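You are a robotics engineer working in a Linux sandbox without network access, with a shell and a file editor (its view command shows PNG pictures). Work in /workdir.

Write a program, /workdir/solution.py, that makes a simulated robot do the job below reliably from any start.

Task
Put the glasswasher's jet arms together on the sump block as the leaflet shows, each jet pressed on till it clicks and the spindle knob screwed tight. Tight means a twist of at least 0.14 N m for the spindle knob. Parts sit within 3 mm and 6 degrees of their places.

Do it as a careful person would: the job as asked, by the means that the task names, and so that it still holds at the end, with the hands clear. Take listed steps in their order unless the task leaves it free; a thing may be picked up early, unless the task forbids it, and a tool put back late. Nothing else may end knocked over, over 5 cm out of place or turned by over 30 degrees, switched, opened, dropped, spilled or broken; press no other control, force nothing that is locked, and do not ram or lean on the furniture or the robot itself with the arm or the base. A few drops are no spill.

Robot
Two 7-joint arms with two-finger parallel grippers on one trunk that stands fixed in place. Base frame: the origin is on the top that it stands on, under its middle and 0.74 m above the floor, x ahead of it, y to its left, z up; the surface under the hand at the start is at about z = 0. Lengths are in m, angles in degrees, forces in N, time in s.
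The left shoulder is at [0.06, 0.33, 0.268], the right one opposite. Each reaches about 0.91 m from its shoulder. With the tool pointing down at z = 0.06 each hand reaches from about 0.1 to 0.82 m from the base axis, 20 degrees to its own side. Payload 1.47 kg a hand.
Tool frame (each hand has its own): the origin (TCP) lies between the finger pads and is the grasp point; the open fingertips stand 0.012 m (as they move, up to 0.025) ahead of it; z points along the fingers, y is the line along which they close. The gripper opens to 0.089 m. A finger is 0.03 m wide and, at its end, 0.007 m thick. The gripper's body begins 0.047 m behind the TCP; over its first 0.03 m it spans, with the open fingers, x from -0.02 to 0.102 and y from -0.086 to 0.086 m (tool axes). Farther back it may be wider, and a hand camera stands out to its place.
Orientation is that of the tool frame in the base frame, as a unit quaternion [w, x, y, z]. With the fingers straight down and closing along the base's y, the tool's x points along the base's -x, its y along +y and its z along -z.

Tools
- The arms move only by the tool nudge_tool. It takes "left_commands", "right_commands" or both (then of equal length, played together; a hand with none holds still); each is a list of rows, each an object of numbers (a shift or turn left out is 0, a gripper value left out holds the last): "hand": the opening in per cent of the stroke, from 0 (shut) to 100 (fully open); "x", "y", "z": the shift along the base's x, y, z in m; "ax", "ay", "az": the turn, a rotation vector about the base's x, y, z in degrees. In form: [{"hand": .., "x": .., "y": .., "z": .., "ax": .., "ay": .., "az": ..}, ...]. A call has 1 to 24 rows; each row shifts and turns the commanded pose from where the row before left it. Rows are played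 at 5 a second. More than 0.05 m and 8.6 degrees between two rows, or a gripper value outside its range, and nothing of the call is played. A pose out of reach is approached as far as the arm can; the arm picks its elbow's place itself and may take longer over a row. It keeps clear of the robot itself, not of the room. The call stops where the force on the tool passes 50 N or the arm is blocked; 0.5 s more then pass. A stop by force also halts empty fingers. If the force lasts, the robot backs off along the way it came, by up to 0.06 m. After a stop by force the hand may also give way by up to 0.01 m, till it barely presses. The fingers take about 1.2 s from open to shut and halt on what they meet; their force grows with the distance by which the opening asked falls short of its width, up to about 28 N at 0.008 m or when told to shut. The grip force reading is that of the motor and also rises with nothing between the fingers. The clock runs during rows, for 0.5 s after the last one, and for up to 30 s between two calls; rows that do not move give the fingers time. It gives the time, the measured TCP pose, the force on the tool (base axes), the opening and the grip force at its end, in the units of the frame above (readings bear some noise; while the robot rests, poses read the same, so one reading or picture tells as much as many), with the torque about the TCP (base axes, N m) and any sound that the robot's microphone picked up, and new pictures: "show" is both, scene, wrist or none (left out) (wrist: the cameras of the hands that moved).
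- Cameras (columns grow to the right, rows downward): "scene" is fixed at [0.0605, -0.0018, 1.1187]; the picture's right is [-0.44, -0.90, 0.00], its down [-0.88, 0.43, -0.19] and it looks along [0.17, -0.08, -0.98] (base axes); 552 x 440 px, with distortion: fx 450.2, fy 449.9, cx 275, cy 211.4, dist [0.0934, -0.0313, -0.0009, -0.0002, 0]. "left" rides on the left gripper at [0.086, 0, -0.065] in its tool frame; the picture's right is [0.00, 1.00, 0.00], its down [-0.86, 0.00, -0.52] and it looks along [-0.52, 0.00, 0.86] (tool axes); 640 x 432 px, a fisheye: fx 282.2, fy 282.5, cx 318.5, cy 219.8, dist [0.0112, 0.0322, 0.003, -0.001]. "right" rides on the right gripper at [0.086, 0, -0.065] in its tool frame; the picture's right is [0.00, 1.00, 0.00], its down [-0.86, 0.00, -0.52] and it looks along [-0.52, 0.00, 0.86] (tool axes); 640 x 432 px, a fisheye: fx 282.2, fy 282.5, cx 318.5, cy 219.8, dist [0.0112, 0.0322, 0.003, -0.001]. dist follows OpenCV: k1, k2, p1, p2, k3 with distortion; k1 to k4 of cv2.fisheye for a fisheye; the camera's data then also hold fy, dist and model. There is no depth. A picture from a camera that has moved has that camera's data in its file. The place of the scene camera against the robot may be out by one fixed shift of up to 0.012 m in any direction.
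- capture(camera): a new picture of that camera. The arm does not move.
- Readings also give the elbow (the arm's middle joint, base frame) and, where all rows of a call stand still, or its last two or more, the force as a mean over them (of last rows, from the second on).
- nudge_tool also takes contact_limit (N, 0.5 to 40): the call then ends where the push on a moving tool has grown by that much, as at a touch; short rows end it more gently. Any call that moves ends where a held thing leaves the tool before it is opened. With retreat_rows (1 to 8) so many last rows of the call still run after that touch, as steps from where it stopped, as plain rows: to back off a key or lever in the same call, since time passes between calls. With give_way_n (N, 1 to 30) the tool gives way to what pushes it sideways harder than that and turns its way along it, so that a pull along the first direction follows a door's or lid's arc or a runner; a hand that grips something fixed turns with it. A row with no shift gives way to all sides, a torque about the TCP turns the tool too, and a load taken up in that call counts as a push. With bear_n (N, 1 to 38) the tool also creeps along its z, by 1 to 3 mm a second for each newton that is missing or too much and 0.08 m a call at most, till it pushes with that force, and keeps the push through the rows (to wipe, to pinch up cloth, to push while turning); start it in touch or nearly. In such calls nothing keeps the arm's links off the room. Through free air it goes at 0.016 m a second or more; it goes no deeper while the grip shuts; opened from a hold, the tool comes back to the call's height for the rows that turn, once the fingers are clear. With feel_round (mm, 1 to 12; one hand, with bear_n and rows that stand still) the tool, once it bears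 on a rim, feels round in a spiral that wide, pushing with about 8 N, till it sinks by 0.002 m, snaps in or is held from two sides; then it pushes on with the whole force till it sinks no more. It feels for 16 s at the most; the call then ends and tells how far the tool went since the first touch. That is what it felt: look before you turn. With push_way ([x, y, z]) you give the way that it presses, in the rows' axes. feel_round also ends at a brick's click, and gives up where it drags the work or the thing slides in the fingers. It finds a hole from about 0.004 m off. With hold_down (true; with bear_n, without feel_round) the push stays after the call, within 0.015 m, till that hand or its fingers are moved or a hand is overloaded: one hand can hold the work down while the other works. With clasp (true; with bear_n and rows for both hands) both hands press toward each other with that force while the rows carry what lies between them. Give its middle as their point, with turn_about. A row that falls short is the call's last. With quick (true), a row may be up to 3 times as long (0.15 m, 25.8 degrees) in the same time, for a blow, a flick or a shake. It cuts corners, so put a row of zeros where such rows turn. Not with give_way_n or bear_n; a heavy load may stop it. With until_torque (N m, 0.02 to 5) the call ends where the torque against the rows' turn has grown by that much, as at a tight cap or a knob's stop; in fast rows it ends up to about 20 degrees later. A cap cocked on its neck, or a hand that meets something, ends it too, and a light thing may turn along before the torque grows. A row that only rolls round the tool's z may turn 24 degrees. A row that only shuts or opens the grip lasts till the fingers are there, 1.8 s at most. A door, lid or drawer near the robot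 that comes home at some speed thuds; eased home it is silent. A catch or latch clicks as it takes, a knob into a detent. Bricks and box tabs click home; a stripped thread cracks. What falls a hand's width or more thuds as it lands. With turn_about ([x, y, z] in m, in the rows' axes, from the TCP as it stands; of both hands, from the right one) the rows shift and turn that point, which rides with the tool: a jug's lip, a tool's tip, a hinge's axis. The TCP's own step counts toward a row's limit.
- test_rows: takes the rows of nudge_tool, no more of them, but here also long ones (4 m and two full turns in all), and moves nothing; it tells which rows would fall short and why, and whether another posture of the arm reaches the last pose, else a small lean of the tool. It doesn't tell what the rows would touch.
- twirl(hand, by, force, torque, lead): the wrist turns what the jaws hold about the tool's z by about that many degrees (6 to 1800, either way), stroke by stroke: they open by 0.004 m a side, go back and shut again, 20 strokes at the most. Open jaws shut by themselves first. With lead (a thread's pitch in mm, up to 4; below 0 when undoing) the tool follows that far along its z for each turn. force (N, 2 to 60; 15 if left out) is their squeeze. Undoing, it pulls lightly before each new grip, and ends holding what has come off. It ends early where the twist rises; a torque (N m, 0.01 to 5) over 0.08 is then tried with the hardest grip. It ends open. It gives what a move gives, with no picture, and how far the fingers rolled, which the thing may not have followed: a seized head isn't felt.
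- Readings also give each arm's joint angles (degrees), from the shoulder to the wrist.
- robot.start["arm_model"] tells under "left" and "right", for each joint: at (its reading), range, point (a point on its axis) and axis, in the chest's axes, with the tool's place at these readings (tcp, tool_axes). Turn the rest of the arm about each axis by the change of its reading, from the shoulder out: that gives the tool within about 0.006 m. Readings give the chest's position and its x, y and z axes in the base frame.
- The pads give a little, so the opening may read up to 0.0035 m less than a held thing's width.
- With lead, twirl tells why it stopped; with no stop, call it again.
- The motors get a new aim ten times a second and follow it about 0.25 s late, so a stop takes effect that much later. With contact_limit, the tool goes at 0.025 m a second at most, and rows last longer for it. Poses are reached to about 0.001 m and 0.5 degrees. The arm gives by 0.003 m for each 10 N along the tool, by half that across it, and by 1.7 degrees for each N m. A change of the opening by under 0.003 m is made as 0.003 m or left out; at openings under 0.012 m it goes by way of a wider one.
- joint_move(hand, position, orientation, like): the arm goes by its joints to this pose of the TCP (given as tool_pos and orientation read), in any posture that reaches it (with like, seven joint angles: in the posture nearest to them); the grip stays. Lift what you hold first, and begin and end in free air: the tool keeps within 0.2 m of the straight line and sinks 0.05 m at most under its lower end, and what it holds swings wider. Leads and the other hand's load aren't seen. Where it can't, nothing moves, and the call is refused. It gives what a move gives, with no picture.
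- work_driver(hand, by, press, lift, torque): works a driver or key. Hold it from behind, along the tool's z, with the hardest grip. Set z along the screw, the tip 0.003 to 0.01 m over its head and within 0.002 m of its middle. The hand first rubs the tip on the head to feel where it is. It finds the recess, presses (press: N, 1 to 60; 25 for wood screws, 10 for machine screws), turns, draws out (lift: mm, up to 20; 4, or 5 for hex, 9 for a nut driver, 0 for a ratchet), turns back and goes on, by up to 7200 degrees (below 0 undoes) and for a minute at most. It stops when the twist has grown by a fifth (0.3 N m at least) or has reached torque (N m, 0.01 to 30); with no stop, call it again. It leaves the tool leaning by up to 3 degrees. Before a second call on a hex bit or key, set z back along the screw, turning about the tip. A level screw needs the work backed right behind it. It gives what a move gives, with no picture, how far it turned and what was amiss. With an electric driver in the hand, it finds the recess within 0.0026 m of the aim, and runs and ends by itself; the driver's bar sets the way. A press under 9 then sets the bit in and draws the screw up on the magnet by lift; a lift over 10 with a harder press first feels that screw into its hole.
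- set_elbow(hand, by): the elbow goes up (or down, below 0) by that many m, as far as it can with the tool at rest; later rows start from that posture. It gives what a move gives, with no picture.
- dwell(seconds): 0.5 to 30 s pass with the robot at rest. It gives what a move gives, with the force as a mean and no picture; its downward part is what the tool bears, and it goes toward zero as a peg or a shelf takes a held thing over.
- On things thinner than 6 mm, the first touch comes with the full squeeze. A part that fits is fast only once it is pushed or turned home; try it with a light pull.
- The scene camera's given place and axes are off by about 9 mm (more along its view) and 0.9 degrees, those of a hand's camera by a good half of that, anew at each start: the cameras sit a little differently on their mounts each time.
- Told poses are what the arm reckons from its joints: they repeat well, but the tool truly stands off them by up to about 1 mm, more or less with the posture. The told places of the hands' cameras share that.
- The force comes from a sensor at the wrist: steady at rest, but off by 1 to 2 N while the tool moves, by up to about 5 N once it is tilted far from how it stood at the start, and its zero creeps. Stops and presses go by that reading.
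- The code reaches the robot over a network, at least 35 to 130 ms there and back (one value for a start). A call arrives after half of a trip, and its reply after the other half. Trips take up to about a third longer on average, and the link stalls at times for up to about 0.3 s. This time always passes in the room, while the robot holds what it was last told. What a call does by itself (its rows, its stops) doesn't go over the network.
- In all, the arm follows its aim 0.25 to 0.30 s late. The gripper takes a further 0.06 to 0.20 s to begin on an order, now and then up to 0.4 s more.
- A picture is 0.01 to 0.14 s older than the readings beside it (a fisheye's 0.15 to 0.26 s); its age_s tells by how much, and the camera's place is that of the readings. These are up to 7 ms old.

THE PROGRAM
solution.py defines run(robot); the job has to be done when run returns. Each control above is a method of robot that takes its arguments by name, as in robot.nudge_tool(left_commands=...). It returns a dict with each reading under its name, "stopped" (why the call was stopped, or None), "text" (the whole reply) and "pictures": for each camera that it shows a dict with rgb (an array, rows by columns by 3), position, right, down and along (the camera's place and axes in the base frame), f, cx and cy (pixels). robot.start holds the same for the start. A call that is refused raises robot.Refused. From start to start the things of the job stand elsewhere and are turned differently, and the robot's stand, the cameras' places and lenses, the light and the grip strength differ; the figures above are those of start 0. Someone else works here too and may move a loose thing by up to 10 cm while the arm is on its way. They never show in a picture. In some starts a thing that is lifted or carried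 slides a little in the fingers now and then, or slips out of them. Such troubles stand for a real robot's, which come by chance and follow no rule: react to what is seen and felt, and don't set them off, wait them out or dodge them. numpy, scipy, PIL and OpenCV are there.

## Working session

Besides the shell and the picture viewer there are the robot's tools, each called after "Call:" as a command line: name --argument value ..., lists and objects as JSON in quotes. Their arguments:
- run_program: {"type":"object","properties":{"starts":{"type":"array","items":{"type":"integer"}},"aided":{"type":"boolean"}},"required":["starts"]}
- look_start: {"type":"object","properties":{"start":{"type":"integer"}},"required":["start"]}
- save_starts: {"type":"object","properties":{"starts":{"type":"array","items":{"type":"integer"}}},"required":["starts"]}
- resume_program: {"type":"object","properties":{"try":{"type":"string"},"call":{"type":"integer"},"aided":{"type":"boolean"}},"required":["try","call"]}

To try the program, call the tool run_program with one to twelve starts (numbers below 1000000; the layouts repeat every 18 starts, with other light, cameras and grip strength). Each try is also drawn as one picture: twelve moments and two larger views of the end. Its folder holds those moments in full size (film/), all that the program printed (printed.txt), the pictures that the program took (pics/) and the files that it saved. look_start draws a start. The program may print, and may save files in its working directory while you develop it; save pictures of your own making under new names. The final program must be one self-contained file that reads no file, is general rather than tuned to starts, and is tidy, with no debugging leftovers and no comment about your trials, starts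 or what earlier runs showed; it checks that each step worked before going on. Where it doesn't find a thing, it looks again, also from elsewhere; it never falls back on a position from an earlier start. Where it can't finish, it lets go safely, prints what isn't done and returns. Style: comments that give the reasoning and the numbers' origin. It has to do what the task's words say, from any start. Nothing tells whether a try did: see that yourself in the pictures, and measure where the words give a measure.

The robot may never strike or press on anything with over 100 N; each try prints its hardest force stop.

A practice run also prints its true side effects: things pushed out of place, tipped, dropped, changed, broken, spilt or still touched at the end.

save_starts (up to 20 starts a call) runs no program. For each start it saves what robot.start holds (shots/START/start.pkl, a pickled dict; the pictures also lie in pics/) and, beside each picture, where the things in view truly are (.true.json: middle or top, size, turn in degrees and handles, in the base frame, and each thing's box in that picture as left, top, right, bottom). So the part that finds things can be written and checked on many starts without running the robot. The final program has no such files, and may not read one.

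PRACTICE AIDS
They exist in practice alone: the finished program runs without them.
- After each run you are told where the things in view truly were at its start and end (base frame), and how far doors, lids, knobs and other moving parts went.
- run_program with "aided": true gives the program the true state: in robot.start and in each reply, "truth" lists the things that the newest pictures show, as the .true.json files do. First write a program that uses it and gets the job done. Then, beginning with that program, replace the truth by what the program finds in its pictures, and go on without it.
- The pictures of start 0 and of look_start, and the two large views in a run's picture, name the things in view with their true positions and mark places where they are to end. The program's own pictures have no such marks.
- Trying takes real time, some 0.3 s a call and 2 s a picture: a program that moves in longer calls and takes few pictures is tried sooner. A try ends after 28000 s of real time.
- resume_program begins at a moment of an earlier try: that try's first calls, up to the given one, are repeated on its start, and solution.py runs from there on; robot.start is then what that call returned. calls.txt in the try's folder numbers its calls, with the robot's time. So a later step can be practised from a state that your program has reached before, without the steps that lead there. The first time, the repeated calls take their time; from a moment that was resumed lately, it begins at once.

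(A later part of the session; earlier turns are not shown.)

```bash
cd /workdir; cat src/i_scene.py; ls runs/050_start150 | head -30
```

```text
# ----------------------------------------------------------------------- the leaflet's steps

@dataclass(frozen=True, eq=False)
class Step:
    """One part to be fitted, `x` along the thing that takes it and with its foot on `level`."""
    kind: object
    x: float
    level: float
    yaw: float = 0.0        # against the block
    arm: "Step" = None      # for a jet, the step that mounts its arm

    @property
    def entry(self):
        """The height at which its foot first meets what takes it."""
        if self.arm:
            return self.level + NIPPLE_HEIGHT
        return BLOCK_TOP if self.kind in WELLS else SPINDLE_TOP

    @property
    def release(self):
        """The height of its foot when it is let go.

        Below 0.088 the gripper's body would land on the spindle, so from there a part slides down.
        Under a jet, its arm rocks over the rim of the part below, 15 mm from the spindle.
        """
        if self.arm:
            return self.level - (abs(self.x) - 0.015) * math.tan(math.radians(self.arm.kind.play))
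        if self.kind is KNOB:
            return THREAD_START
        return self.level if self.x else max(self.level, 0.088)


def jet_steps(kind, arm):
    return [Step(kind, side * x, arm.level + arm.kind.height, arm=arm)
            for x in arm.kind.nipples for side in (1, -1)]


# Each level on the spindle is the one below plus the height of the part on it.
WASH = Step(WASH_ARM, 0, 0.075)
RINSE = Step(RINSE_ARM, 0, 0.117, yaw=90)
STEPS = [Step(PIPE, WELLS[PIPE][0], WELL_FLOOR), Step(FILTER, WELLS[FILTER][0], WELL_FLOOR),
         Step(RING, 0, BOSS_TOP), WASH, *jet_steps(BLUE_JET, WASH), Step(SPACER, 0, 0.095),
         RINSE, *jet_steps(RED_JET, RINSE), Step(RING, 0, 0.131), Step(KNOB, 0, 0.141)]

# A lean lets a hand reach nearer to its shoulder or farther from it. At 33 and -60 degrees its
# body all but touches the bench. Parts are fitted with a slight one wherever that will do.
LEANS = (0, 8, -8, 15, -15, 22, -22, 28, 33, -45, -55)
FITTING_LEANS = LEANS[:5]
STEEPEST = -60


def strain(hand, pos, lean=0):
    """How awkward a place is for a hand, which is at its best upright and 0.4 m from its shoulder."""
    reach = np.linalg.norm((pos - hand.arm.shoulder)[..., :2], axis=-1)
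    return np.maximum(np.abs(reach - 0.4), 0.1) + abs(lean) / 30


class Scene:
    """What is known of the bench, and the ways in which the hands can work on it."""

    def __init__(self, hands):
        self.hands = hands
        self.block = self.leaflet = self.fixed = None
        self.parked = {hand: parking(hand) for hand in hands}
        self.yaws = []          # the block's, as each look has shown it
        self.loose = []
        self.done = []          # the steps whose parts are on the block
        self.clicked = []       # those of them whose jets have clicked
        self.barred = set()     # (step, hand, lean) that the robot refused
        self.turned = {WASH: 0.0, RINSE: 0.0}       # how far each arm has turned off its place

    def seat(self, step):
        """A step's part as it sits once it is fitted."""
        base = self.seat(step.arm) if step.arm else self.block
        return standing(step.kind, vec(base.carry(vec(step.x, 0, 0))[:2], step.level),
                        base.yaw + step.yaw + self.turned.get(step, 0))

    def tilt(self, step):
        """How a part has to be tilted to go on straight: a jet, like its arm under the push."""
        play = math.copysign(step.arm.kind.play, step.x) if step.arm else 0
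        return Rotation.from_rotvec(play * self.seat(step).rot[:, 1], degrees=True).as_matrix()

    def note_yaw(self, yaw):
        """A picture may take the block's base plate for its top and be a degree out; the median is not."""
        self.yaws.append(self.yaws[0] + wrap(yaw - self.yaws[0]))
        self.block.rot = turn("z", np.median(self.yaws))

    def fitted(self, but=None):
        return [self.seat(step) for step in self.done if step is not but]

    def spindle(self):
        return standing(SPINDLE, self.block.pos)

    def needed(self, kind):
        return kind.count - sum(step.kind is kind for step in self.done)

    def missing(self):
        return [kind for kind in (WASH_ARM, RINSE_ARM) + ROUND_KINDS
                if len(self.parts(kind)) < self.needed(kind)]

    def parts(self, kind):
        return [part for part in self.loose if part.kind is kind]

    def other(self, hand):
        return self.hands[hand is self.hands[0]]

    def handiest(self, pos):
        return sorted(self.hands, key=lambda hand: strain(hand, pos))

    def obstacles(self, hand, part=None, step=None):
        """All that is in a hand's way, but for that loose part and the part of that step."""
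        things = [self.block] + [thing for thing in self.loose if thing is not part]
        idle = self.other(hand)
        return np.vstack([self.fixed, resting_arm(idle.arm, self.parked[idle])]
                         + [surface(thing) for thing in things + self.fitted(step)])

    def find_all(self, views):
        """Takes in a round of pictures; tells whether they show the block and the leaflet."""
        views = [view.past(self.fitted()) for view in views]
        # Close looks and touch have told the block's place better than these pictures can.
        stays = self.block and fit_block(views, self.block, 0)[1] > 0.3
        block, leaflet = self.block if stays else find_block(views), self.leaflet or find_leaflet(views)
        if not block or not leaflet:
            return False
        self.block, self.leaflet, self.yaws = block, leaflet, self.yaws if stays else [block.yaw]
        self.fixed = np.vstack([fixtures(self.hands, find_bench(views)), surface(leaflet)])
        self.parked = {hand: parking(hand, self.fixed) for hand in self.hands}
        self.find_loose([view.past([block] + self.fitted()) for view in views])
        return True

    def find_loose(self, views):
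        arms = [find_jet_arm(views, kind) for kind in (WASH_ARM, RINSE_ARM) if self.needed(kind)]
        self.loose = [arm for arm in arms if arm]
        flanges = [standing(FLANGE, hand.arm.shoulder * (1, 1, 0)) for hand in self.hands]
        taken = [self.block, self.leaflet, *flanges, *self.loose]
        # What clearly matches a standing part is taken for one, till a close look tells otherwise.
        for least, fallen in ((0.5, False), (0.4, True)):
            rated = [pair for kind in ROUND_KINDS if kind in self.missing()
                     for pair in find_round(views, kind, (0,) + kind.tilts * fallen, taken, least)]
            # The pipe and the knob are both black, so the best matches of all kinds choose first.
            for _, part in sorted(rated, key=lambda pair: -pair[0]):
                if part.kind in self.missing() and not any(covers(other, part.middle) for other in self.loose):
                    self.loose.append(part)

    def ways_to_pick(self, part, hand, lean, also=(), along=0.0, askew=0, stretch=0.5):
        """Ways to a part past all obstacles and those `also` given.

        An arm may be taken so far `along` from its hub, and a fallen part so many degrees `askew`.
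        """
        obstacles = np.vstack([self.obstacles(hand, part), *also])
        spot = Thing(part.kind, part.carry(vec(along, 0, 0)), part.rot)
        any_yaw = isinstance(part.kind, Round) and not part.fallen
        yaws = range(0, 360, 10) if any_yaw else part.yaw + askew + vec(180, 0)
        # A part is found to within a millimetre, so a tight spot may be entered with 3 mm a side.
        for gap, stretched in ((0.006, 0), (0.003, 0), (0.003, stretch)):
            poses = [(*grip_pose(spot, yaw, lean, stretched), 0) for yaw in yaws]
            yield from approaches(hand, poses, girth(part, *poses[0][:2]) + 2 * gap, obstacles)

    # A plan is a part, the ways to pick it, and the lean at which to set it down again, if at all.

    def plans_to_right(self, part):
        return self.plans_to_roll(part) if isinstance(part.kind, JetArm) else self.plans_to_raise(part)

    def plans_to_roll(self, arm):
        """A fallen arm is taken by its faces, and rolled over as it is set down."""
        opening = arm.kind.height + 0.013
        poses = [(*face_pose(arm, side, opening), 0) for side in (0, 180)]
        for hand in self.handiest(arm.pos):
            yield arm, approaches(hand, poses, opening, self.obstacles(hand, arm)), 0

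    def plans_to_raise(self, part):
        """A fallen part is taken with its top toward the camera and set down with the camera high.

        That turns it by up to 75 degrees, and from there it rocks onto its foot by itself. One that
        has fallen beyond its side is first laid on its side.
        """
        by = part.tilt - 90 if part.tilt > 100 else 90
        # The raised corner of a leaning finger has to stay under the part's axis.
        leans = (15, 8) if part.kind.radius > 0.01 else (8, 0)
        for gap, lean, hand in product((0.006, 0.003), leans, self.hands):
            ways = approaches(hand, [(*righting_pose(part, lean), 0)], 2 * (part.kind.radius + gap),
                              self.obstacles(hand, part))
            yield part, ways, max(lean - by, STEEPEST)

    def plans_to_shift(self, part):
        """Any grip will do to move a part to a better place; the surest come first."""
        if isinstance(part.kind, JetArm):
            # The grip bears an arm's weight up to 8 cm from its hub.
            grips = [dict(along=along) for along in (0, 0.05, -0.05, 0.08, -0.08)]
        else:
            # A part that has rolled up against something can still be taken by its ends.
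            grips = [dict(stretch=stretch, askew=askew) for stretch in (0.5, 1)
                     for askew in ((0, 90, 20, -20, 70, 110) if part.fallen else (0,))]
        for grip, lean, hand in product(grips, LEANS, self.handiest(part.pos)):
            yield part, self.ways_to_pick(part, hand, lean, **grip), lean

    def plans_to_fetch(self, step, holds):
        """Taking a part so that it can be fitted comes first, then what would make that possible."""
        parts, seat = self.parts(step.kind), self.seat(step)
        choices = [(part, hand, lean) for part in parts if not part.fallen for hand, lean in holds]
        choices.sort(key=lambda choice: strain(choice[1], choice[0].pos, choice[2]) + strain(choice[1], seat.pos))
        return chain(((choice[0], self.ways_to_pick(*choice), None) for choice in choices),
                     *(self.plans_to_right(part) for part in parts if part.fallen),
                     *map(self.plans_to_shift, parts))

    def ways_to_seat(self, step, hand, load):
        seat = self.seat(step)
        foot, poses = vec(seat.pos[:2], step.release), []
        for turned in (0, 180) if isinstance(step.kind, JetArm) else range(0, 360, 10):
            # A jet is best held with the fingers on either side of its arm, away from the others.
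            penalty = abs(wrap(turned, 180)) / 10 if step.arm else 0
            poses.append((*tool_pose(load, foot, seat.yaw + turned, self.tilt(step)), penalty))
        return approaches(hand, poses, 2 * step.kind.radius + 0.011,
                          self.obstacles(hand, step=step.arm))

    def holds_for(self, step):
        """The hands and leans with which a step's part could be fitted."""
        refused = {hand for barred, hand, _ in self.barred if barred is step}
        for hands, leans in product(([hand for hand in self.hands if hand not in refused], self.hands),
                                    (FITTING_LEANS, LEANS[:7])):
            holds = [(hand, lean) for lean in leans for hand in hands
                     if (step, hand, lean) not in self.barred
                     and any(self.ways_to_seat(step, hand, load_of(step.kind, lean)))]
            if holds:
                break
        return holds

    def ways_to_tamp(self, step):
        """Ways down onto a jet's top. Flat fingertips keep it straight, so lean counts the most."""
        for lean, hand in product(LEANS[:9], self.handiest(self.seat(step).pos)):
            yield from self.ways_to_seat(step, hand, under_fingertips(step.kind, lean))

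    def ways_to_twirl(self, step):
        for hand in self.handiest(self.block.pos):
            yield from self.ways_to_seat(step, hand, load_of(step.kind, 0))

    def ways_to_straddle(self, step):
        """Ways down with a finger on either side of a mounted arm's end, where it ought to be."""
        kind, hub, yaw = step.kind, self.seat(step).pos, self.block.yaw + step.yaw
        along = kind.reach - 0.03
        off = along * math.radians(abs(self.turned[step]))
        opening = min(kind.width_at(along) + 2 * (off + 0.01), STROKE)
        ends = [standing(kind, hub + along * heading(way), way) for way in (yaw, yaw + 180)]
        for hand, end, lean in sorted(product(self.hands, ends, FITTING_LEANS),
                                      key=lambda entry: strain(entry[0], entry[1].pos, entry[2])):
            # With the camera facing the hub, the picture shows the whole arm and the block.
            poses = [(*grip_pose(end, end.yaw + 180, lean), 0), (*grip_pose(end, end.yaw, lean), 5)]
            yield from approaches(hand, poses, opening, self.obstacles(hand, step=step))

    def ways_to_set_down(self, hand, lean, holds):
        """Ways to free places where the load can be righted or taken with one of the `holds`."""
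        load, kind, obstacles = hand.load, hand.load.kind, self.obstacles(hand)
        low = obstacles[obstacles[:, 2] < 0.2]
        places = np.mgrid[0.12:0.6:0.03, -0.6:0.6:0.03, 0:1].reshape(3, -1).T
        room = np.array([(np.hypot(*(low[:, :2] - place[:2]).T) - low[:, 3]).min() for place in places])
        # The jet arms will sweep 0.14 m round the spindle; a hand needs 5 cm more to come down.
        room = np.minimum(room, np.linalg.norm(places - self.block.pos, axis=1) - 0.15)
        effort = strain(hand, places) + np.min([strain(taker, places, lean) for taker, lean in holds], 0)
        for index in np.argsort(0.2 * effort - np.minimum(room, 0.08))[:60]:
            place = places[index]
            if room[index] < kind.radius + 0.015 or covers(self.leaflet, place):
                continue
            poses = [(*landing_pose(load, hand.width, place, yaw, lean), 0) for yaw in range(0, 360, 15)]
            for way in approaches(hand, poses, hand.width + 0.011, obstacles, 0.006):
                part = settled(Thing(kind, place, way.rot @ load.rot))
                onward = ((ways for _, ways, _ in self.plans_to_right(part)) if part.fallen
                          else (self.ways_to_pick(part, *hold) for hold in holds))
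                if clearance(obstacles, way.pos, way.rot, load_box(load)) > 0.02 and any(map(any, onward)):
                    yield way
                    break

    def in_the_way(self, step):
        """Loose parts that no hand could come down on once this step's arm is on the spindle."""
        seat = self.seat(step)
        # The arm turns a few degrees as it is worked on, and its jets stand on top of it.
        arm = [surface(standing(step.kind, seat.pos + rise * UP, seat.yaw + turned))
               for turned in (-8, 0, 8) for rise in (0, 0.012)]
        return [part for part in self.loose if part.kind is not step.kind
                and apart(part.pos, seat.pos) < 0.25
                and not any(any(self.ways_to_pick(part, hand, lean, arm))
                            for lean in LEANS[:3] for hand in self.hands)]


calls.txt
film
film.png
log.txt
pics
printed.txt
snap_005_left.pkl
snap_009_left.pkl
snap_013_left.pkl
snap_017_left.pkl
snap_021_left.pkl
snap_026_right.pkl
snap_030_right.pkl
snap_034_right.pkl
snap_038_right.pkl
snap_045_right.pkl
snap_055_right.pkl
snap_058_right.pkl
snap_064_right.pkl
snap_071_right.pkl
snap_077_left.pkl
snap_081_left.pkl
snap_085_left.pkl
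snap_089_left.pkl
snap_093_left.pkl
snap_098_right.pkl
snap_102_right.pkl
snap_106_right.pkl
snap_110_right.pkl
snap_116_right.pkl
```

```bash
cd /workdir; cat src/h_room.py; grep SURVEY runs/050_start150/log.txt | cut -c1-520
```

```text
# ---------------------------------------------------------------------------- keeping clear
# What is in the way is kept as balls, rows of (x, y, z, radius); most are bare points.

def balls(points, radius=0.0):
    points = np.reshape(points, (-1, 3))
    return np.c_[points, np.full(len(points), radius)]


def face(half_length, half_width, z):
    """Points all over a level rectangle, too close together for a fingertip to get between them."""
    x, y = (np.linspace(-half, half, 2 + int(2 * half / 0.01)) for half in (half_length, half_width))
    return np.array(list(product(x, y, [z])))


def surface(thing):
    """Points on a thing wherever a hand that comes from above could meet it."""
    kind = thing.kind
    if isinstance(kind, Round):
        radii, heights = np.array(kind.profile, float).T / 1000
        levels = np.union1d(heights, np.arange(0, kind.height, 0.012))
        points = [arc(np.interp(z, heights, radii), z, count=24)[:, 0] for z in levels]
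    elif isinstance(kind, JetArm):
        top = np.vstack([arm_edges(kind)[:, 0], face(kind.reach + CAP_LENGTH, kind.half_widths[1], kind.height)])
        points = [top, top * (1, 1, 0)] if thing.fallen else [top]
    elif kind == "block":
        points = [face(*BLOCK_HALF, BLOCK_TOP), face(*np.add(BLOCK_HALF, PLATE_RIM), PLATE_TOP),
                  arc(0.021, BOSS_TOP)[:, 0],
                  *(arc(0.006, z, count=8)[:, 0] for z in np.arange(SPINDLE_TOP, BOSS_TOP, -0.01))]
    else:
        half = vec(0, LEAFLET_WIDTH / 2, 0)
        slope = np.linspace(vec(0, 0, 0.004), vec(LEAFLET_DEPTH, 0, LEAFLET_HEIGHT), 40)
        points = [np.linspace(at - half, at + half, 36) for at in slope]
    return balls(thing.carry(np.vstack(points)))


def post(pos, foot, radius, top):
    """An upright post with a wider foot, given as its radius and height."""
    shaft = pos + np.outer(np.arange(0, top, 0.015), UP)
    return np.vstack([balls(pos + arc(*foot, count=60)[:, 0]), balls(shaft, radius)])


def fixtures(hands, bench):
    """The walls at the bench's edges, the camera mast and the arms' own bases, as pictures show them."""
    far, right, left = bench
    corners = [vec(-0.1, right, 0), vec(far, right, 0), vec(far, left, 0), vec(-0.1, left, 0)]
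    found = [balls(line(a + z * UP, b + z * UP, int(apart(a, b) / 0.025))[:, 0])
             for a, b in zip(corners, corners[1:]) for z in np.arange(0.02, 0.7, 0.04)]
    found.append(post(np.zeros(3), (0.05, 0.05), 0.035, 0.8))
    for hand in hands:
        base = post(hand.arm.shoulder * (1, 1, 0), (FLANGE.radius, FLANGE.height), 0.064, 0.3)
        # Higher up, the robot's own control asks for more room round a base.
        base[base[:, 2] > 0.1, 3] += 0.009
        found.append(base)
    return np.vstack(found)


def load_box(load):
    points = surface(load)[:, :3]
    low, high = points.min(0), points.max(0)
    return [(low[0], high[0], low[1], high[1], high[2])]


def clearance(obstacles, pos, rot, boxes):
    """The least distance between boxes in the tool frame and the obstacles, up to 5 cm."""
    local = (obstacles[:, :3] - pos) @ rot
    # The gripper is 0.16 m long; what lies farther back only matters to the arm.
    near = (np.abs(local[:, :2]) < 0.25).all(1) & (local[:, 2] > -0.16)
    x, y, z = local[near].T[:, :, None]
    x0, x1, y0, y1, front = np.transpose(boxes)
    gaps = np.maximum([np.maximum(x0 - x, x - x1), np.maximum(y0 - y, y - y1), z - front], 0)
    return (np.linalg.norm(gaps, axis=0) - obstacles[near, 3:]).min(initial=0.05)


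def links(arm, joints):
    """Balls along an arm from its elbow to its gripper; its tubes and joints are 0.11 m thick."""
    tcp, tool, points, _ = arm.forward(joints)
    # The motor that rolls the gripper stands out behind the wrist, to 0.32 m from the TCP.
    bends = points[3], points[5], tcp - 0.265 * tool[:, 2], points[6]
    return balls(np.vstack([np.linspace(a, b, 2 + int(np.linalg.norm(a - b) / 0.06))
                            for a, b in zip(bends, bends[1:])]), 0.055)


def arm_clearance(obstacles, arm, joints):
    own = links(arm, joints)
    underside = (own[:, 2] - own[:, 3]).min()
    # The arm is bound to stand close to its own base, and keeps clear of that by itself.
    high = obstacles[(obstacles[:, 2] + obstacles[:, 3] > underside - 0.05)
                     & (np.hypot(*(obstacles[:, :2] - arm.shoulder[:2]).T) > 0.01)]
    # Bare points count as 2 cm thick: those of a wall are far apart, and known to 1 cm only.
    gaps = np.linalg.norm(high[:, None, :3] - own[:, :3], axis=-1) - np.maximum(high[:, 3:], 0.02) - own[:, 3]
    return gaps.min(initial=underside)


def parking(hand, walls=None):
    """Joints that fold an arm away, as far to its own side as the walls allow, if they are known."""
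    for swing in (10,) if walls is None else (65, 50, 35, 20, 10):
        yaw = swing if hand.side == "left" else -swing
        pos, rot = vec(hand.arm.shoulder[:2], 0.33) + 0.27 * heading(yaw), pointing_down(yaw + 180)
        if swing == 10 or clearance(walls, pos, rot, gripper_boxes(STROKE)) > 0.03:
            return hand.arm.solve(pos, rot)


def resting_arm(arm, joints):
    """An arm as an obstacle to the other one, with its gripper and camera."""
    pos, rot, points, axes = arm.forward(joints)
    gripper = [pos + rot @ vec(x, 0, z) for x, z in ((0, -0.02), (0, -0.1), (0.06, -0.08))]
    # The shoulder's and the elbow's motors stand out sideways from the upper arm.
    upper = [np.linspace(arm.shoulder, points[3], 7) + side * axes[1] for side in (-0.06, 0, 0.06)]
    # The robot's own control wants some room between its arms.
    return np.vstack([balls(upper, 0.058), links(arm, joints), balls(gripper, 0.075)]) + (0, 0, 0, 0.008)


def lowest(pos, rot, boxes):
    """The height of the boxes' lowest corner."""
    x0, x1, y0, y1, front = np.transpose(boxes)
    corners = np.array([(x, y, front) for x in (x0, x1) for y in (y0, y1)])
    return pos[2] + np.einsum("i,cib->cb", rot[2], corners).min()


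# A swing by the joints may sink 5 cm; from this height it still clears the spindle with the
# longest load. The lower ones are for the edge of an arm's reach.
TRAVEL_HEIGHTS = (0.29, 0.25, 0.22)


def way_out(rot):
    """How a hand draws back for each metre that it rises: along its own axis, if that is steep."""
    back = -rot[:, 2]
    return vec(back[:2] / max(back[2], 2 * math.hypot(*back[:2])), 1)


@dataclass
class Approach:
    """A way for a hand to come down to a pose in a straight line."""
    hand: Hand
    pos: np.ndarray
    rot: np.ndarray
    posture: np.ndarray     # the joints at travel height
    opening: float

    def back(self, rise):
        """The place on the way in that lies so much higher."""
        return self.pos + rise * way_out(self.rot)


def posture_over(arm, pos, rot):
    """The joints that hold the tool at travel height, drawn back from a pose."""
    for height in TRAVEL_HEIGHTS:
        joints = arm.solve(pos + (height - pos[2]) * way_out(rot), rot)
        if joints is not None:
            return joints
    return None


def approaches(hand, poses, opening, obstacles, least=0.002):
    """The poses that a hand can come down to with this opening, the best first.

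    `poses` are (place, axes, penalty); a penalty of 1 weighs as much as 1 mm less room.
    """
    rated, boxes = [], gripper_boxes(opening)
    for pos, rot, penalty in poses:
        # The wrist is in the middle of its range when the camera looks back at the shoulder.
        roll = abs(wrap(yaw_of(rot) - bearing(hand.arm.shoulder - pos)))
        if roll < 165 and apart(pos, hand.arm.shoulder) < 0.85 and lowest(pos, rot, boxes[10:]) > 0.008:
            room = clearance(obstacles, pos, rot, boxes)
            if room >= least:
                rated.append((penalty + roll / 60 - 1000 * min(room, 0.012), pos, rot))
    for _, pos, rot in sorted(rated, key=lambda entry: entry[0]):
        joints = hand.arm.solve(pos, rot)
        way = Approach(hand, pos, rot, None if joints is None else posture_over(hand.arm, pos, rot), opening)
        if (way.posture is not None
                and min(arm_clearance(obstacles, hand.arm, at) for at in (joints, way.posture)) > 0.005
                and min(clearance(obstacles, way.back(rise), rot, boxes)
                        for rise in np.arange(0.03, 0.2, 0.03)) >= least):
            yield way


def grip_pose(part, yaw, lean=0.0, stretch=0.0):
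    """Where the tool has to stand to hold a part.

    A leaning finger comes down on one corner, so the part is taken nearer to that corner. With a
    `stretch` of 1 it is taken as far toward the other corner as the pads still cover it.
    """
    rot, slant = pointing_down(yaw, lean), abs(math.sin(math.radians(lean)))
    low, cover = (0.0015, part.middle[2]) if part.fallen else (part.pos[2] + part.kind.grip, 0.005)
    along = np.interp(stretch, (0, 1), (0.0165 - 0.014 * min(abs(lean) / 35, 1),
                                        min(cover / max(slant, 0.01), 0.029)))
    on_pads = vec((0.0165 - along) * (1 if lean >= 0 else -1), 0, tip_lead(2 * part.kind.radius))
    return vec(part.middle[:2], low + along * slant) - rot @ on_pads, rot


def righting_pose(part, lean):
    """A grip on a fallen part that leaves its foot standing out, so that it can be set down on it."""
    pos, rot = grip_pose(part, part.yaw + 180, lean)
    along = 0.012 + math.sin(math.radians(part.tilt)) * max(0.0045, part.kind.height - 0.024)
    tips = part.pos + along * heading(part.yaw)
    return vec((tips - rot[:, 2] * tip_lead(2 * part.kind.radius))[:2], pos[2]), rot


def face_pose(arm, side, opening):
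    """A grip on a fallen arm's hub by its two faces, from the rim that is uppermost.

    The hand can roll by about 45 degrees before the links of its lower finger touch the bench.
    """
    axes = turn("z", arm.yaw) @ turn("x", min(arm.tilt, 135))
    rot = axes @ turn("x", -90) @ pointing_down(side)
    # The finger on the top face passes 4 mm from the rim, and is 7 mm thick.
    pad = arm.carry(vec(0, arm.kind.radius, arm.kind.height)) + 0.004 * axes[:, 2]
    depth = min(arm.kind.radius, (pad[2] + 0.007 * axes[2, 2] - 0.001) / -rot[2, 2])
    return pad - opening / 2 * axes[:, 2] + (depth - tip_lead(opening)) * rot[:, 2], rot


def girth(part, pos, rot):
    """How wide a part is between the fingers of a tool in this pose."""
    if part.fallen:
        return np.ptp(surface(part)[:, :3] @ rot[:, 1])
    kind, beyond = part.kind, abs(part.local(pos)[0]) - 0.0165
    return kind.width_at(beyond) if isinstance(kind, JetArm) and beyond > kind.radius else 2 * kind.radius


def landing_pose(load, width, pos, yaw, lean):
    """Where the tool has to stand for its load to touch the bench with its foot over a place."""
    rot = pointing_down(yaw, lean)
    if isinstance(load.kind, JetArm) and abs(load.rot[1, 2]) > 0.7:
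        # Held by its faces, an arm is rolled toward its bottom, onto which it topples from 65 degrees.
        rot = rot @ turn("x", -math.copysign(48, load.rot[1, 2]))
    drop = min(load.pos @ rot[2], (surface(load)[:, :3] @ rot[2]).min(),
               lowest(np.zeros(3), rot, gripper_boxes(width)[:10]) - 0.001)
    return vec((pos - rot @ load.pos)[:2], -drop), rot


def tool_pose(load, pos, yaw, tilt=np.eye(3)):
    """Where the tool has to stand for its load to stand at a place, upright or so tilted."""
    rot = tilt @ turn("z", yaw) @ load.rot.T
    return pos - rot @ load.pos, rot


def under_fingertips(kind, lean):
    """A part as it stands to a hand that presses on its top with shut fingers and this lean."""
    rot = pointing_down(0, lean)
    # Leaning fingers press with their lower corner; off the part's axis that would make it jam.
    contact = rot @ vec(0.014 * np.sign(lean), 0, tip_lead(0))
    return standing(kind, (0, 0, 0)).seen_from(kind.height * UP - contact, rot)


def load_of(kind, lean):
    """How a part will sit in a hand that takes it with this lean."""
    part = standing(kind, (0, 0, 0))
    return part.seen_from(*grip_pose(part, 0, lean))


SURVEY block [ 328 -217] -90; leaflet [ 507 -132] 0; wash arm [420 310] 80; rinse arm [336 246] 89; overflow pipe [ 217 -578]; blue jet [454  57]; blue jet [447 -58]; blue jet [ 447 -186]; blue jet [235 -25]; slip ring [210 157]; slip ring [279  34]; spindle knob [ 521 -436]; filter [ 532 -537]; blue jet [180 -68]; spacer [ 305 -377]; blue jet [166  67]; red jet [ 435 -349]; red jet [ 131 -265] MISSING []
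SURVEY block [ 326 -217] -91; leaflet [ 507 -132] 0; wash arm [420 311] 80; rinse arm [335 248] 90; filter [ 606 -513]; blue jet [ 447 -188]; spindle knob [ 521 -435]; blue jet [447 -58]; slip ring [279  34]; slip ring [213 155]; blue jet [452  57]; blue jet [235 -25]; blue jet [179 -69]; blue jet [166  68]; spacer [ 305 -377]; red jet [ 433 -346]; red jet [ 130 -264] MISSING []
SURVEY block [ 325 -217] -90; leaflet [ 507 -132] 0; wash arm [421 309] 80; rinse arm [337 245] 89; blue jet [ 447 -187]; spacer [ 307 -376]; spindle knob [ 522 -432]; blue jet [235 -25]; blue jet [447 -59]; blue jet [452  56]; slip ring [214 153]; blue jet [166  67]; blue jet [180 -68]; red jet [ 434 -348]; red jet [ 130 -264] MISSING []
SURVEY block [ 325 -217] -90; leaflet [ 507 -132] 0; wash arm [421 309] 80; rinse arm [336 245] 89; spacer [ 307 -375]; blue jet [ 446 -187]; blue jet [445 -59]; spindle knob [ 525 -436]; blue jet [235 -25]; slip ring [213 154]; blue jet [452  56]; blue jet [165  67]; blue jet [179 -69]; red jet [ 433 -346]; red jet [ 131 -262] MISSING []
SURVEY block [ 325 -217] -90; leaflet [ 507 -132] 0; wash arm [420 309] 79; rinse arm [336 245] 89; blue jet [ 448 -187]; spacer [ 306 -376]; spindle knob [ 519 -436]; blue jet [447 -58]; blue jet [234 -27]; slip ring [214 153]; blue jet [452  56]; blue jet [179 -67]; blue jet [165  68]; red jet [ 434 -349]; red jet [ 130 -264] MISSING []
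SURVEY block [ 325 -217] -90; leaflet [ 507 -132] 0; wash arm [421 309] 80; rinse arm [337 246] 89; spindle knob [ 521 -436]; blue jet [ 447 -187]; spacer [ 307 -376]; blue jet [447 -58]; slip ring [214 153]; blue jet [452  56]; blue jet [236 -25]; blue jet [180 -67]; blue jet [166  68]; red jet [ 433 -346]; red jet [ 130 -264] MISSING []
SURVEY block [ 325 -217] -90; leaflet [ 507 -132] 0; wash arm [420 310] 80; rinse arm [336 246] 89; blue jet [ 447 -188]; spacer [ 307 -376]; blue jet [453  57]; spindle knob [ 520 -436]; blue jet [447 -59]; slip ring [213 155]; blue jet [235 -24]; blue jet [179 -69]; blue jet [166  68]; red jet [ 434 -347]; red jet [ 132 -261] MISSING []
```

```bash
cd /workdir; grep -n "red jet\|^start\|sump" runs/050_start150/printed.txt | grep -v "FIT\|PICK\|SURVEY\|Not done" | head; ls runs/050_start150/film; for d in runs/*start*; do s=${d##*start}; if [ $((s%18)) = 6 ]; then echo $d; grep -m1 SURVEY $d/log.txt 2>/dev/null | grep -o "block \[[^]]*\]\|red jet \[[^]]*\]" | tr '\n' ' '; echo; fi; done; ls shots | tr '\n' ' '
```

```text
00_0s.png
01_41s.png
02_83s.png
03_124s.png
04_175s.png
05_249s.png
06_395s.png
07_540s.png
08_705s.png
09_825s.png
10_965s.png
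11_1082s.png
runs/013_start42
block [ 326 -218] red jet [ 432 -349] red jet [ 129 -265] 
runs/018_start60
block [ 326 -217] red jet [ 430 -347] red jet [ 128 -267] 
runs/030_start78
block [ 326 -217] red jet [ 430 -348] red jet [ 127 -264] 
runs/031_start42
block [ 326 -218] red jet [ 432 -349] red jet [ 128 -265] 
runs/035_start114
block [ 326 -218] red jet [ 431 -346] red jet [ 127 -267] 
runs/038_start132
block [ 326 -217] red jet [ 431 -348] red jet [ 126 -265] 
runs/039_start132
block [ 326 -217] red jet [ 431 -348] red jet [ 127 -265] 
runs/040_start132

runs/041_start132

runs/042_start132
block [ 326 -217] red jet [ 431 -348] red jet [ 126 -265] 
runs/043_start132
block [ 326 -217] red jet [ 430 -346] red jet [ 126 -265] 
runs/050_start150
block [ 328 -217] red jet [ 435 -349] red jet [ 131 -265] 
0 1 10 11 12 13 14 15 16 17 2 3 4 5 6 7 8 9 
```

View /workdir/runs/050_start150/film.png

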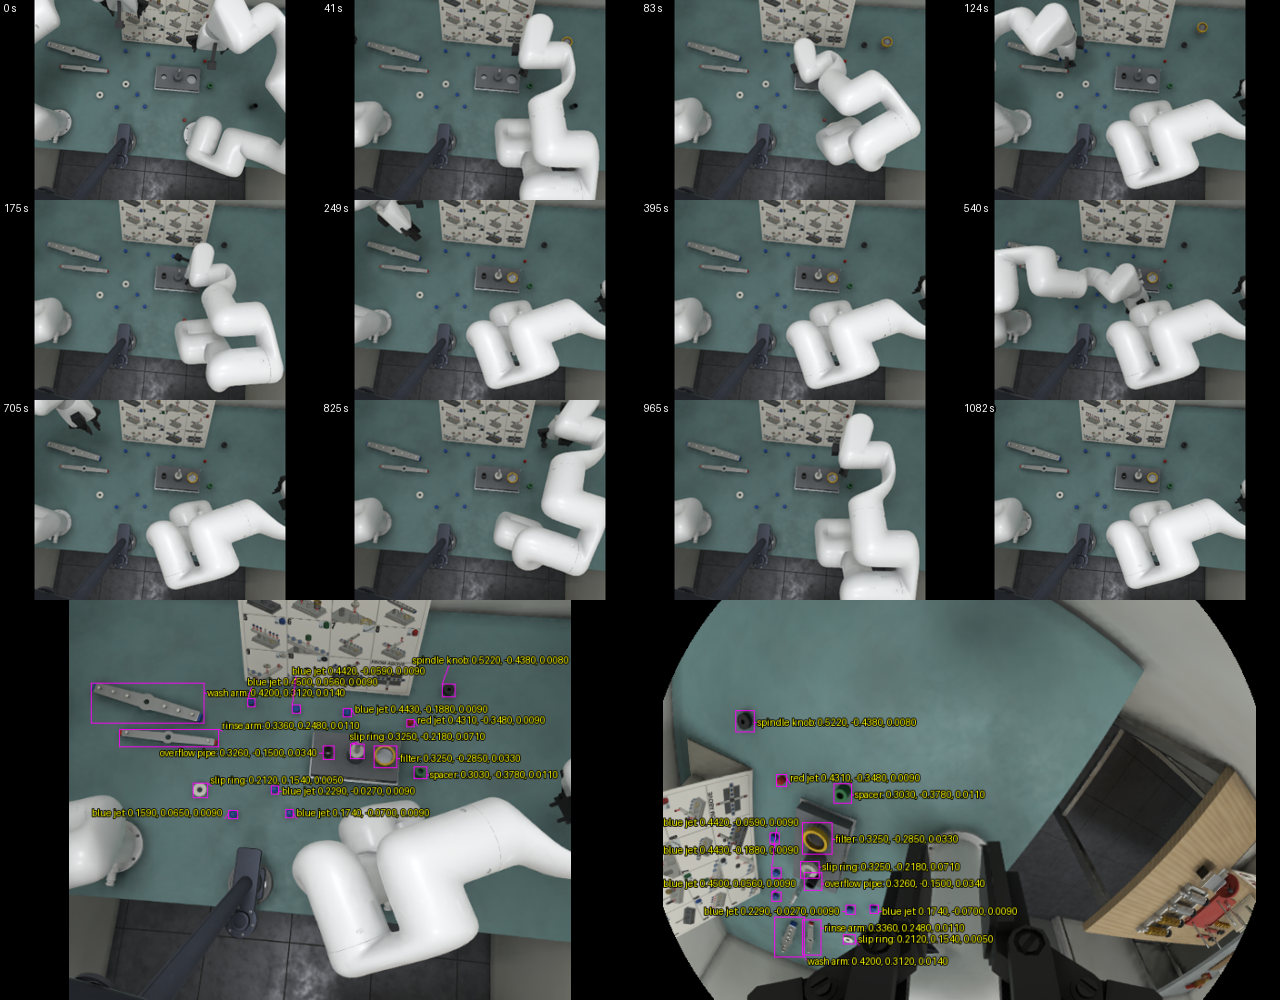

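```bash
cd /workdir; for r in 013_start42 018_start60 030_start78 031_start42 035_start114; do echo == $r; grep -n "PICK red jet.*0\.1[23]" runs/$r/log.txt; grep -c "would fall short" runs/$r/log.txt; done; n=$(grep -n "PICK red jet.*0\.1[23]" runs/035_start114/log.txt | head -1 | cut -d: -f1); sed -n "$((n-22)),$((n+45))p" runs/035_start114/log.txt | grep -v FIT | cut -c1-260
```

```text
== 013_start42
0
== 018_start60
75
== 030_start78
161:PICK red jet left [ 0.127 -0.264  0.   ] tilt 0 yaw -140 lean 28
1
== 031_start42
0
== 035_start114
4sed: invalid option -- '2'
Usage: sed [OPTION]... {script-only-if-no-other-script} [input-file]...

  -n, --quiet, --silent
                 suppress automatic printing of pattern space
      --debug
                 annotate program execution
  -e script, --expression=script
                 add the script to the commands to be executed
  -f script-file, --file=script-file
                 add the contents of script-file to the commands to be executed
  --follow-symlinks
                 follow symlinks when processing in place
  -i[SUFFIX], --in-place[=SUFFIX]
                 edit files in place (makes backup if SUFFIX supplied)
  -l N, --line-length=N
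                 specify the desired line-wrap length for the 'l' command
  --posix
                 disable all GNU extensions.
  -E, -r, --regexp-extended
                 use extended regular expressions in the script
                 (for portability use POSIX -E).
  -s, --separate
                 consider files as separate rather than as a single,
                 continuous long stream.
      --sandbox
                 operate in sandbox mode (disable e/r/w commands).
  -u, --unbuffered
                 load minimal amounts of data from the input files and flush
                 the output buffers more often
  -z, --null-data
                 separate lines by NUL characters
      --help     display this help and exit
      --version  output version information and exit

If no -e, --expression, -f, or --file option is given, then the first
non-option argument is taken as the sed script to interpret.  All
remaining arguments are names of input files; if no input files are
specified, then the standard input is read.

GNU sed home page: <https://www.gnu.org/software/sed/>.
General help using GNU software: <https://www.gnu.org/gethelp/>.
```

```bash
cd /workdir; grep "would fall short" runs/050_start150/log.txt | head -12 | cut -c1-420; cat src/g_hand.py
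```

```text
  #169 test_rows left {'rows': '2 x-29.3 y-23.3 z-68'}: left hand would fall short: row 2 (row 2: the arm would meet the robot's body; short by 0.023 m and 0.0 degrees; no clear posture reaches the last pose from here)
  #173 test_rows left {'rows': '8 x-98.9 y-83 z-257.9'}: left hand would fall short: row 8 (row 8: the arm would meet the robot's body; short by 0.026 m and 0.0 degrees; no clear posture reaches the last pose from here)
  #176 test_rows left {'rows': '8 x-98.7 y-82.9 z-257.8'}: left hand would fall short: row 8 (row 8: the arm would meet the robot's body; short by 0.027 m and 0.0 degrees; no clear posture reaches the last pose from here)
  #182 test_rows right {'rows': '8 x-98.7 y-82.8 z-257.8'}: right hand would fall short: row 8 (row 8: the arm would meet the robot's body; short by 0.03 m and 0.0 degrees; no clear posture reaches the last pose from here)
  #192 test_rows left {'rows': '2 x-28 y-23.1 z-68'}: left hand would fall short: row 2 (row 2: the arm would meet the robot's body; short by 0.014 m and 0.0 degrees; another posture of the arm reaches the last pose)
  #196 test_rows left {'rows': '8 x-98.8 y-83 z-257.9'}: left hand would fall short: row 8 (row 8: the arm would meet the robot's body; short by 0.032 m and 0.0 degrees; no clear posture reaches the last pose from here)
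  #199 test_rows left {'rows': '8 x-98.7 y-82.9 z-257.8'}: left hand would fall short: row 8 (row 8: the arm would meet the robot's body; short by 0.031 m and 0.0 degrees; no clear posture reaches the last pose from here)
  #205 test_rows right {'rows': '8 x-98.7 y-82.8 z-257.8'}: right hand would fall short: row 8 (row 8: the arm would meet the robot's body; short by 0.035 m and 0.0 degrees; no clear posture reaches the last pose from here)
  #211 test_rows left {'rows': '8 x-99.6 y-83.6 z-260'}: left hand would fall short: row 8 (row 8: the arm would meet the robot's body; short by 0.014 m and 0.0 degrees; another posture of the arm reaches the last pose)
  #214 test_rows left {'rows': '8 x-98.8 y-83 z-257.9'}: left hand would fall short: row 8 (row 8: the arm would meet the robot's body; short by 0.03 m and 0.0 degrees; no clear posture reaches the last pose from here)
  #217 test_rows left {'rows': '8 x-98.7 y-82.9 z-257.8'}: left hand would fall short: row 8 (row 8: the arm would meet the robot's body; short by 0.033 m and 0.0 degrees; no clear posture reaches the last pose from here)
  #223 test_rows right {'rows': '8 x-98.7 y-82.8 z-257.8'}: right hand would fall short: row 8 (row 8: the arm would meet the robot's body; short by 0.035 m and 0.0 degrees; no clear posture reaches the last pose from here)
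# ------------------------------------------------------------------------------------- hands

class Kinematics:
    """One arm's joints, from the model that the robot gives at the start."""

    def __init__(self, start, side):
        model = start["arm_model"][side]
        axes, origin = np.array(start["chest axes"], float).T, np.array(start["chest position"])
        self.at = np.radians(model["at"])
        # Near the end of the wrist's roll, or with the wrist straight, the arm swings its elbow.
        limits = np.array(model["range"]) + np.outer([4, 4, 4, 3, 4, 4, 18], (1, -1))
        limits[[2, 4]], limits[5, 0] = ((-30, 30), (-100, 100)), 15
        self.low, self.high = np.radians(limits).T
        self.points = np.array(model["point"]) @ axes.T + origin
        self.axes = unit(np.array(model["axis"]) @ axes.T)
        self.tcp = axes @ model["tcp"] + origin
        self.tool = Rotation.from_matrix(axes @ np.array(model["tool_axes"]).T).as_matrix()
        self.shoulder = self.points[1]

    def forward(self, joints):
        """The tool's place and axes, and each joint's point and axis."""
        rot, shift, points, axes = np.eye(3), np.zeros(3), [], []
        turns = Rotation.from_rotvec(self.axes * (joints - self.at)[:, None]).as_matrix()
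        for point, axis, turned in zip(self.points, self.axes, turns):
            points.append(rot @ point + shift)
            axes.append(rot @ axis)
            rot = rot @ turned
            shift = points[-1] - rot @ point
        return rot @ self.tcp + shift, rot @ self.tool, np.array(points), np.array(axes)

    def drift(self, joints):
        """How far the tool is pushed sideways for each mm that a push from below lifts it.

        It is the joints that give. Taken as equal springs they overstate the drift by about half.
        """
        tcp, _, points, axes = self.forward(joints)
        slopes = np.cross(axes, tcp - points)
        give = slopes.T @ slopes[:, 2]
        return 0.65 * vec(give[:2], 0) / give[2]

    def solve(self, pos, rot):
        """Joint angles for a pose, with the elbow above the arm as its own control likes it."""
        joints = np.radians([0.0, -20, 0, 130, 0, 65, 0])
        swing = bearing(pos - self.shoulder) - bearing(self.forward(joints)[0] - self.shoulder)
        joints[0] = math.radians(wrap(swing)) * np.sign(self.axes[0, 2])
        _, tool, _, axes = self.forward(joints)
        joints[6] = np.clip(Rotation.from_matrix(rot @ tool.T).as_rotvec() @ axes[6], -3, 3)
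        ease = vec(1, 1, 0.3, 1, 1, 1, 1)       # the third joint is the one that swings the elbow
        for _ in range(30):
            tcp, tool, points, axes = self.forward(joints)
            miss = np.r_[pos - tcp, 0.2 * Rotation.from_matrix(rot @ tool.T).as_rotvec()]
            if np.linalg.norm(miss) < 2e-4:
                return joints if (joints > self.low).all() and (joints < self.high).all() else None
            slopes = np.vstack([np.cross(axes, tcp - points).T, 0.2 * axes.T]) * ease
            step = ease * (slopes.T @ np.linalg.solve(slopes @ slopes.T + 1e-4 * np.eye(6), miss))
            joints = joints + step * min(1, 0.3 / np.abs(step).max())
        return None


class Hand:
    """An arm with its gripper and camera."""

    def __init__(self, robot, side):
        self.robot, self.side = robot, side
        self.arm = Kinematics(robot.start, side)
        self.mount = np.zeros(6)
        self.load = None        # what it holds, as a Thing in the tool frame
        self.lean = 0           # the lean with which it took that
        self.girth = 0.0        # the opening at which it holds that
        self.heard = ""
        self.note(robot.start)
        self.aim = self.pos, self.rot       # the commanded pose, to which rows are added

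    def note(self, reply):
        self.reply = reply
        self.pos = np.array(reply[self.side + "_tool_pos"])
        w, x, y, z = reply[self.side + "_orientation"]
        self.rot = Rotation.from_quat([x, y, z, w]).as_matrix()
        self.width = reply[self.side + "_width"]
        self.force = np.array(reply[self.side + "_contact_force"])
        self.joints = np.radians(reply[self.side + "_joint angles"])
        self.heard += str(reply.get("heard", ""))
        return reply

    def check_grip(self):
        if self.load and self.width < self.girth - 0.003:
            name, self.girth = self.load.kind.name, self.width
            # On a thing the grip reads 20 N or more; fingers that are still closing read next to none.
            if self.width > 0.003 and self.reply[self.side + "_grasp_force"] > 10:
                raise Trouble(f"the {name} has slid in the fingers")
            self.load = None
            raise Trouble(f"the {name} is no longer between the fingers")

    def play(self, rows, **options):
        """Plays rows; tells whether they ran to their end."""
        for first in range(0, len(rows), 24):
            commands = {self.side + "_commands": rows[first:first + 24]}
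            reply = self.note(self.robot.nudge_tool(**commands, **options))
            stopped = reply["stopped"] or "out of reach" in reply["text"]
            if stopped or "bear_n" in options:
                self.aim = self.pos, self.rot
            self.check_grip()
            if stopped:
                return False
        return True

    def rows(self, *poses, step=0.04):
        """Rows in straight lines through the poses, within the limits of 0.05 m and 8.6 degrees."""
        rows, here = [], self.aim
        for pos, rot in poses:
            shift = pos - here[0]
            spin = Rotation.from_matrix(rot @ here[1].T).as_rotvec(degrees=True)
            count = math.ceil(max(np.linalg.norm(shift) / step, np.linalg.norm(spin) / 8, 1e-6))
            rows += [dict(zip(("x", "y", "z", "ax", "ay", "az"),
                              (vec(shift, spin) / count).tolist()))] * count
            here = pos, rot
        return rows

    def reaches(self, *poses):
        """Whether the robot itself would follow straight lines through the poses."""
        rows = self.rows(*poses)[:24]
        return "fall short" not in self.robot.test_rows(**{self.side + "_commands": rows})["text"]

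    def try_move(self, pos, rot=None, step=0.04, **options):
        pose = pos, self.aim[1] if rot is None else rot
        rows = self.rows(pose, step=step)
        self.aim = pose
        return self.play(rows, **options)

    def move(self, pos, rot=None):
        if not self.try_move(pos, rot) and np.linalg.norm(self.pos - pos) > 0.003:
            raise HeldUp(f"the {self.side} hand was held up on its way")

    def straddle(self, pos, rot, kind):
        """Goes down with a finger on either side of a part."""
        if not self.try_move(pos, rot, contact_limit=5) and self.pos[2] > pos[2] + 0.002:
            raise Trouble(f"the fingers met something beside the {kind.name}")

    def lower(self, depth, force, step=0.04):
        """Goes straight down by `depth`, or till it meets that force."""
        return self.try_move(self.aim[0] - depth * UP, step=step, contact_limit=force)

    def press_home(self, depth, force):
        """Goes down by up to `depth` and presses till something snaps, or with that force.

        Gives whether it snapped, and how far under its first height it ended.
        """
        self.play([{}])
        top, idle, self.heard = self.pos[2], self.force[2], ""
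        self.lower(depth, 3, step=0.0015)
        # Left to itself the arm would drift outward as it gives and drag the work along. So it
        # goes in steps of 3 mm, about 4 N each, and aims as far inward as it is made to drift.
        start, drift = self.aim[0], self.arm.drift(self.joints)
        for push in np.arange(0.003, 0.04, 0.003):
            aim = start - push * UP
            if ("snap" in self.heard or self.force[2] - idle > force or top - self.pos[2] > depth + 0.005
                    or not self.try_move(aim - drift * (self.pos[2] - aim[2] - 0.001))):
                break
        # The arm is wound up like a spring, and would jump down if the fingers opened now.
        bottom = self.pos[2]
        self.try_move(vec(start[:2], bottom + 0.002))
        return "snap" in self.heard, top - bottom

    def twirl(self, torque, lead):
        """Screws on what stands between the fingers for a minute; tells whether it got that tight."""
        reply = self.note(self.robot.twirl(hand=self.side, by=1800, force=20, torque=torque, lead=lead))
        self.aim = self.pos, self.rot
        if self.width < 0.003:
            raise Trouble("there is nothing to turn between the fingers")
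        return "torque asked" in str(reply["stopped"])

    def set_opening(self, width):
        self.play([{"hand": float(np.clip(100 * width / STROKE, 0, 100))}])

    def swing(self, joints):
        """Goes to a posture by the joints; tells whether it got there."""
        pos, rot = self.arm.forward(joints)[:2]
        x, y, z, w = Rotation.from_matrix(rot).as_quat().tolist()
        try:
            stopped = self.note(self.robot.joint_move(
                hand=self.side, position=pos.tolist(), orientation=[w, x, y, z],
                like=np.degrees(joints).tolist()))["stopped"]
        except self.robot.Refused:
            return False
        self.aim = (self.pos, self.rot) if stopped else (pos, rot)
        self.check_grip()
        return not stopped

    def look(self):
        # A still row first, since the fisheye's picture is up to 0.26 s old.
        self.play([{}])
        picture = self.robot.capture(camera=self.side)["pictures"][self.side]
        return View(picture, self.pos, self.rot, self.width, self.mount)

    def held(self):
        """Its load in the base frame."""
        return Thing(self.load.kind, self.pos + self.rot @ self.load.pos, self.rot @ self.load.rot)

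    def hold(self, thing):
        self.load, self.girth = thing.seen_from(self.pos, self.rot), self.width
```

```bash
cd /workdir; for r in 013_start42 018_start60 030_start78 031_start42 035_start114; do echo == $r; grep "PICK red\|SETDOWN\|^Not done\|put together" runs/$r/log.txt | cut -c1-160; grep "would fall short" runs/$r/log.txt | head -5| cut -c1-330; done
```

```text
== 013_start42
== 018_start60
Not done: fit the blue jet, fit the spacer, fit the rinse arm, fit the red jet, fit the red jet, fit the slip ring, fit the spindle knob, square the wash arm, s
  #152 test_rows left {'rows': '1 x-53.2 y-44.7 z-259.3'}: left hand would fall short: row 1 (row 1: the arm would meet the other arm; short by 0.266 m and 0.0 degrees; no clear posture reaches the last pose from here; it does with the tool turned by [-15.0, 2.0, 3.0] degrees about the base axes)
  #155 test_rows left {'rows': '1 x-60.2 y-34.8 z-259.3'}: left hand would fall short: row 1 (row 1: the arm would meet the other arm; short by 0.261 m and 0.0 degrees; no clear posture reaches the last pose from here)
  #160 test_rows left {'rows': '1 x-80 y-67.2 z-258.4'}: left hand would fall short: row 1 (row 1: the arm would meet the other arm; short by 0.2 m and 0.0 degrees; another posture of the arm reaches the last pose)
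  #162 test_rows left {'rows': '1 x-67.1 y-80 z-258.4'}: left hand would fall short: row 1 (row 1: the arm would meet the other arm; short by 0.202 m and 0.0 degrees; another posture of the arm reaches the last pose)
  #164 test_rows left {'rows': '1 x-90.4 y-52.2 z-258.4'}: left hand would fall short: row 1 (row 1: the arm would meet the other arm; short by 0.2 m and 0.0 degrees; no clear posture reaches the last pose from here; it does with the tool turned by [-24.0, -14.0, 11.0] degrees about the base axes)
== 030_start78
PICK red jet left [ 0.127 -0.264  0.   ] tilt 0 yaw -140 lean 28
PICK red jet right [ 0.431 -0.348  0.   ] tilt 0 yaw -180 lean -0
Not done: fit the red jet, fit the slip ring, fit the spindle knob, square the wash arm, square the rinse arm.
  #121 test_rows left {'rows': '1 x-80 y-67.1 z-258.4'}: left hand would fall short: row 1 (row 1: the arm would meet the other arm; short by 0.157 m and 0.0 degrees; another posture of the arm reaches the last pose)
== 031_start42
Not done: recover
== 035_start114
SETDOWN slip ring 0
SETDOWN spacer -60
SETDOWN spacer 0
SETDOWN filter 22
SETDOWN filter 0
  #483 test_rows left {'rows': '1 x-98.9 y-83 z-258.1'}: left hand would fall short: row 1 (row 1: the arm would meet the robot's body; short by 0.026 m and 0.0 degrees; no clear posture reaches the last pose from here)
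  #486 test_rows left {'rows': '1 x-98.8 y-82.9 z-258'}: left hand would fall short: row 1 (row 1: the arm would meet the robot's body; short by 0.027 m and 0.0 degrees; no clear posture reaches the last pose from here)
  #492 test_rows right {'rows': '1 x-98.8 y-82.9 z-258'}: right hand would fall short: row 1 (row 1: the arm would meet the robot's body; short by 0.029 m and 0.0 degrees; no clear posture reaches the last pose from here)
  #505 test_rows left {'rows': '1 x-121.5 y-44.3 z-258.6'}: left hand would fall short: row 1 (row 1: the arm would meet the robot's body; short by 0.026 m and 0.0 degrees; no clear posture reaches the last pose from here; it does with the tool turned by [-10.0, -26.0, 10.0] degrees about the base axes)
```

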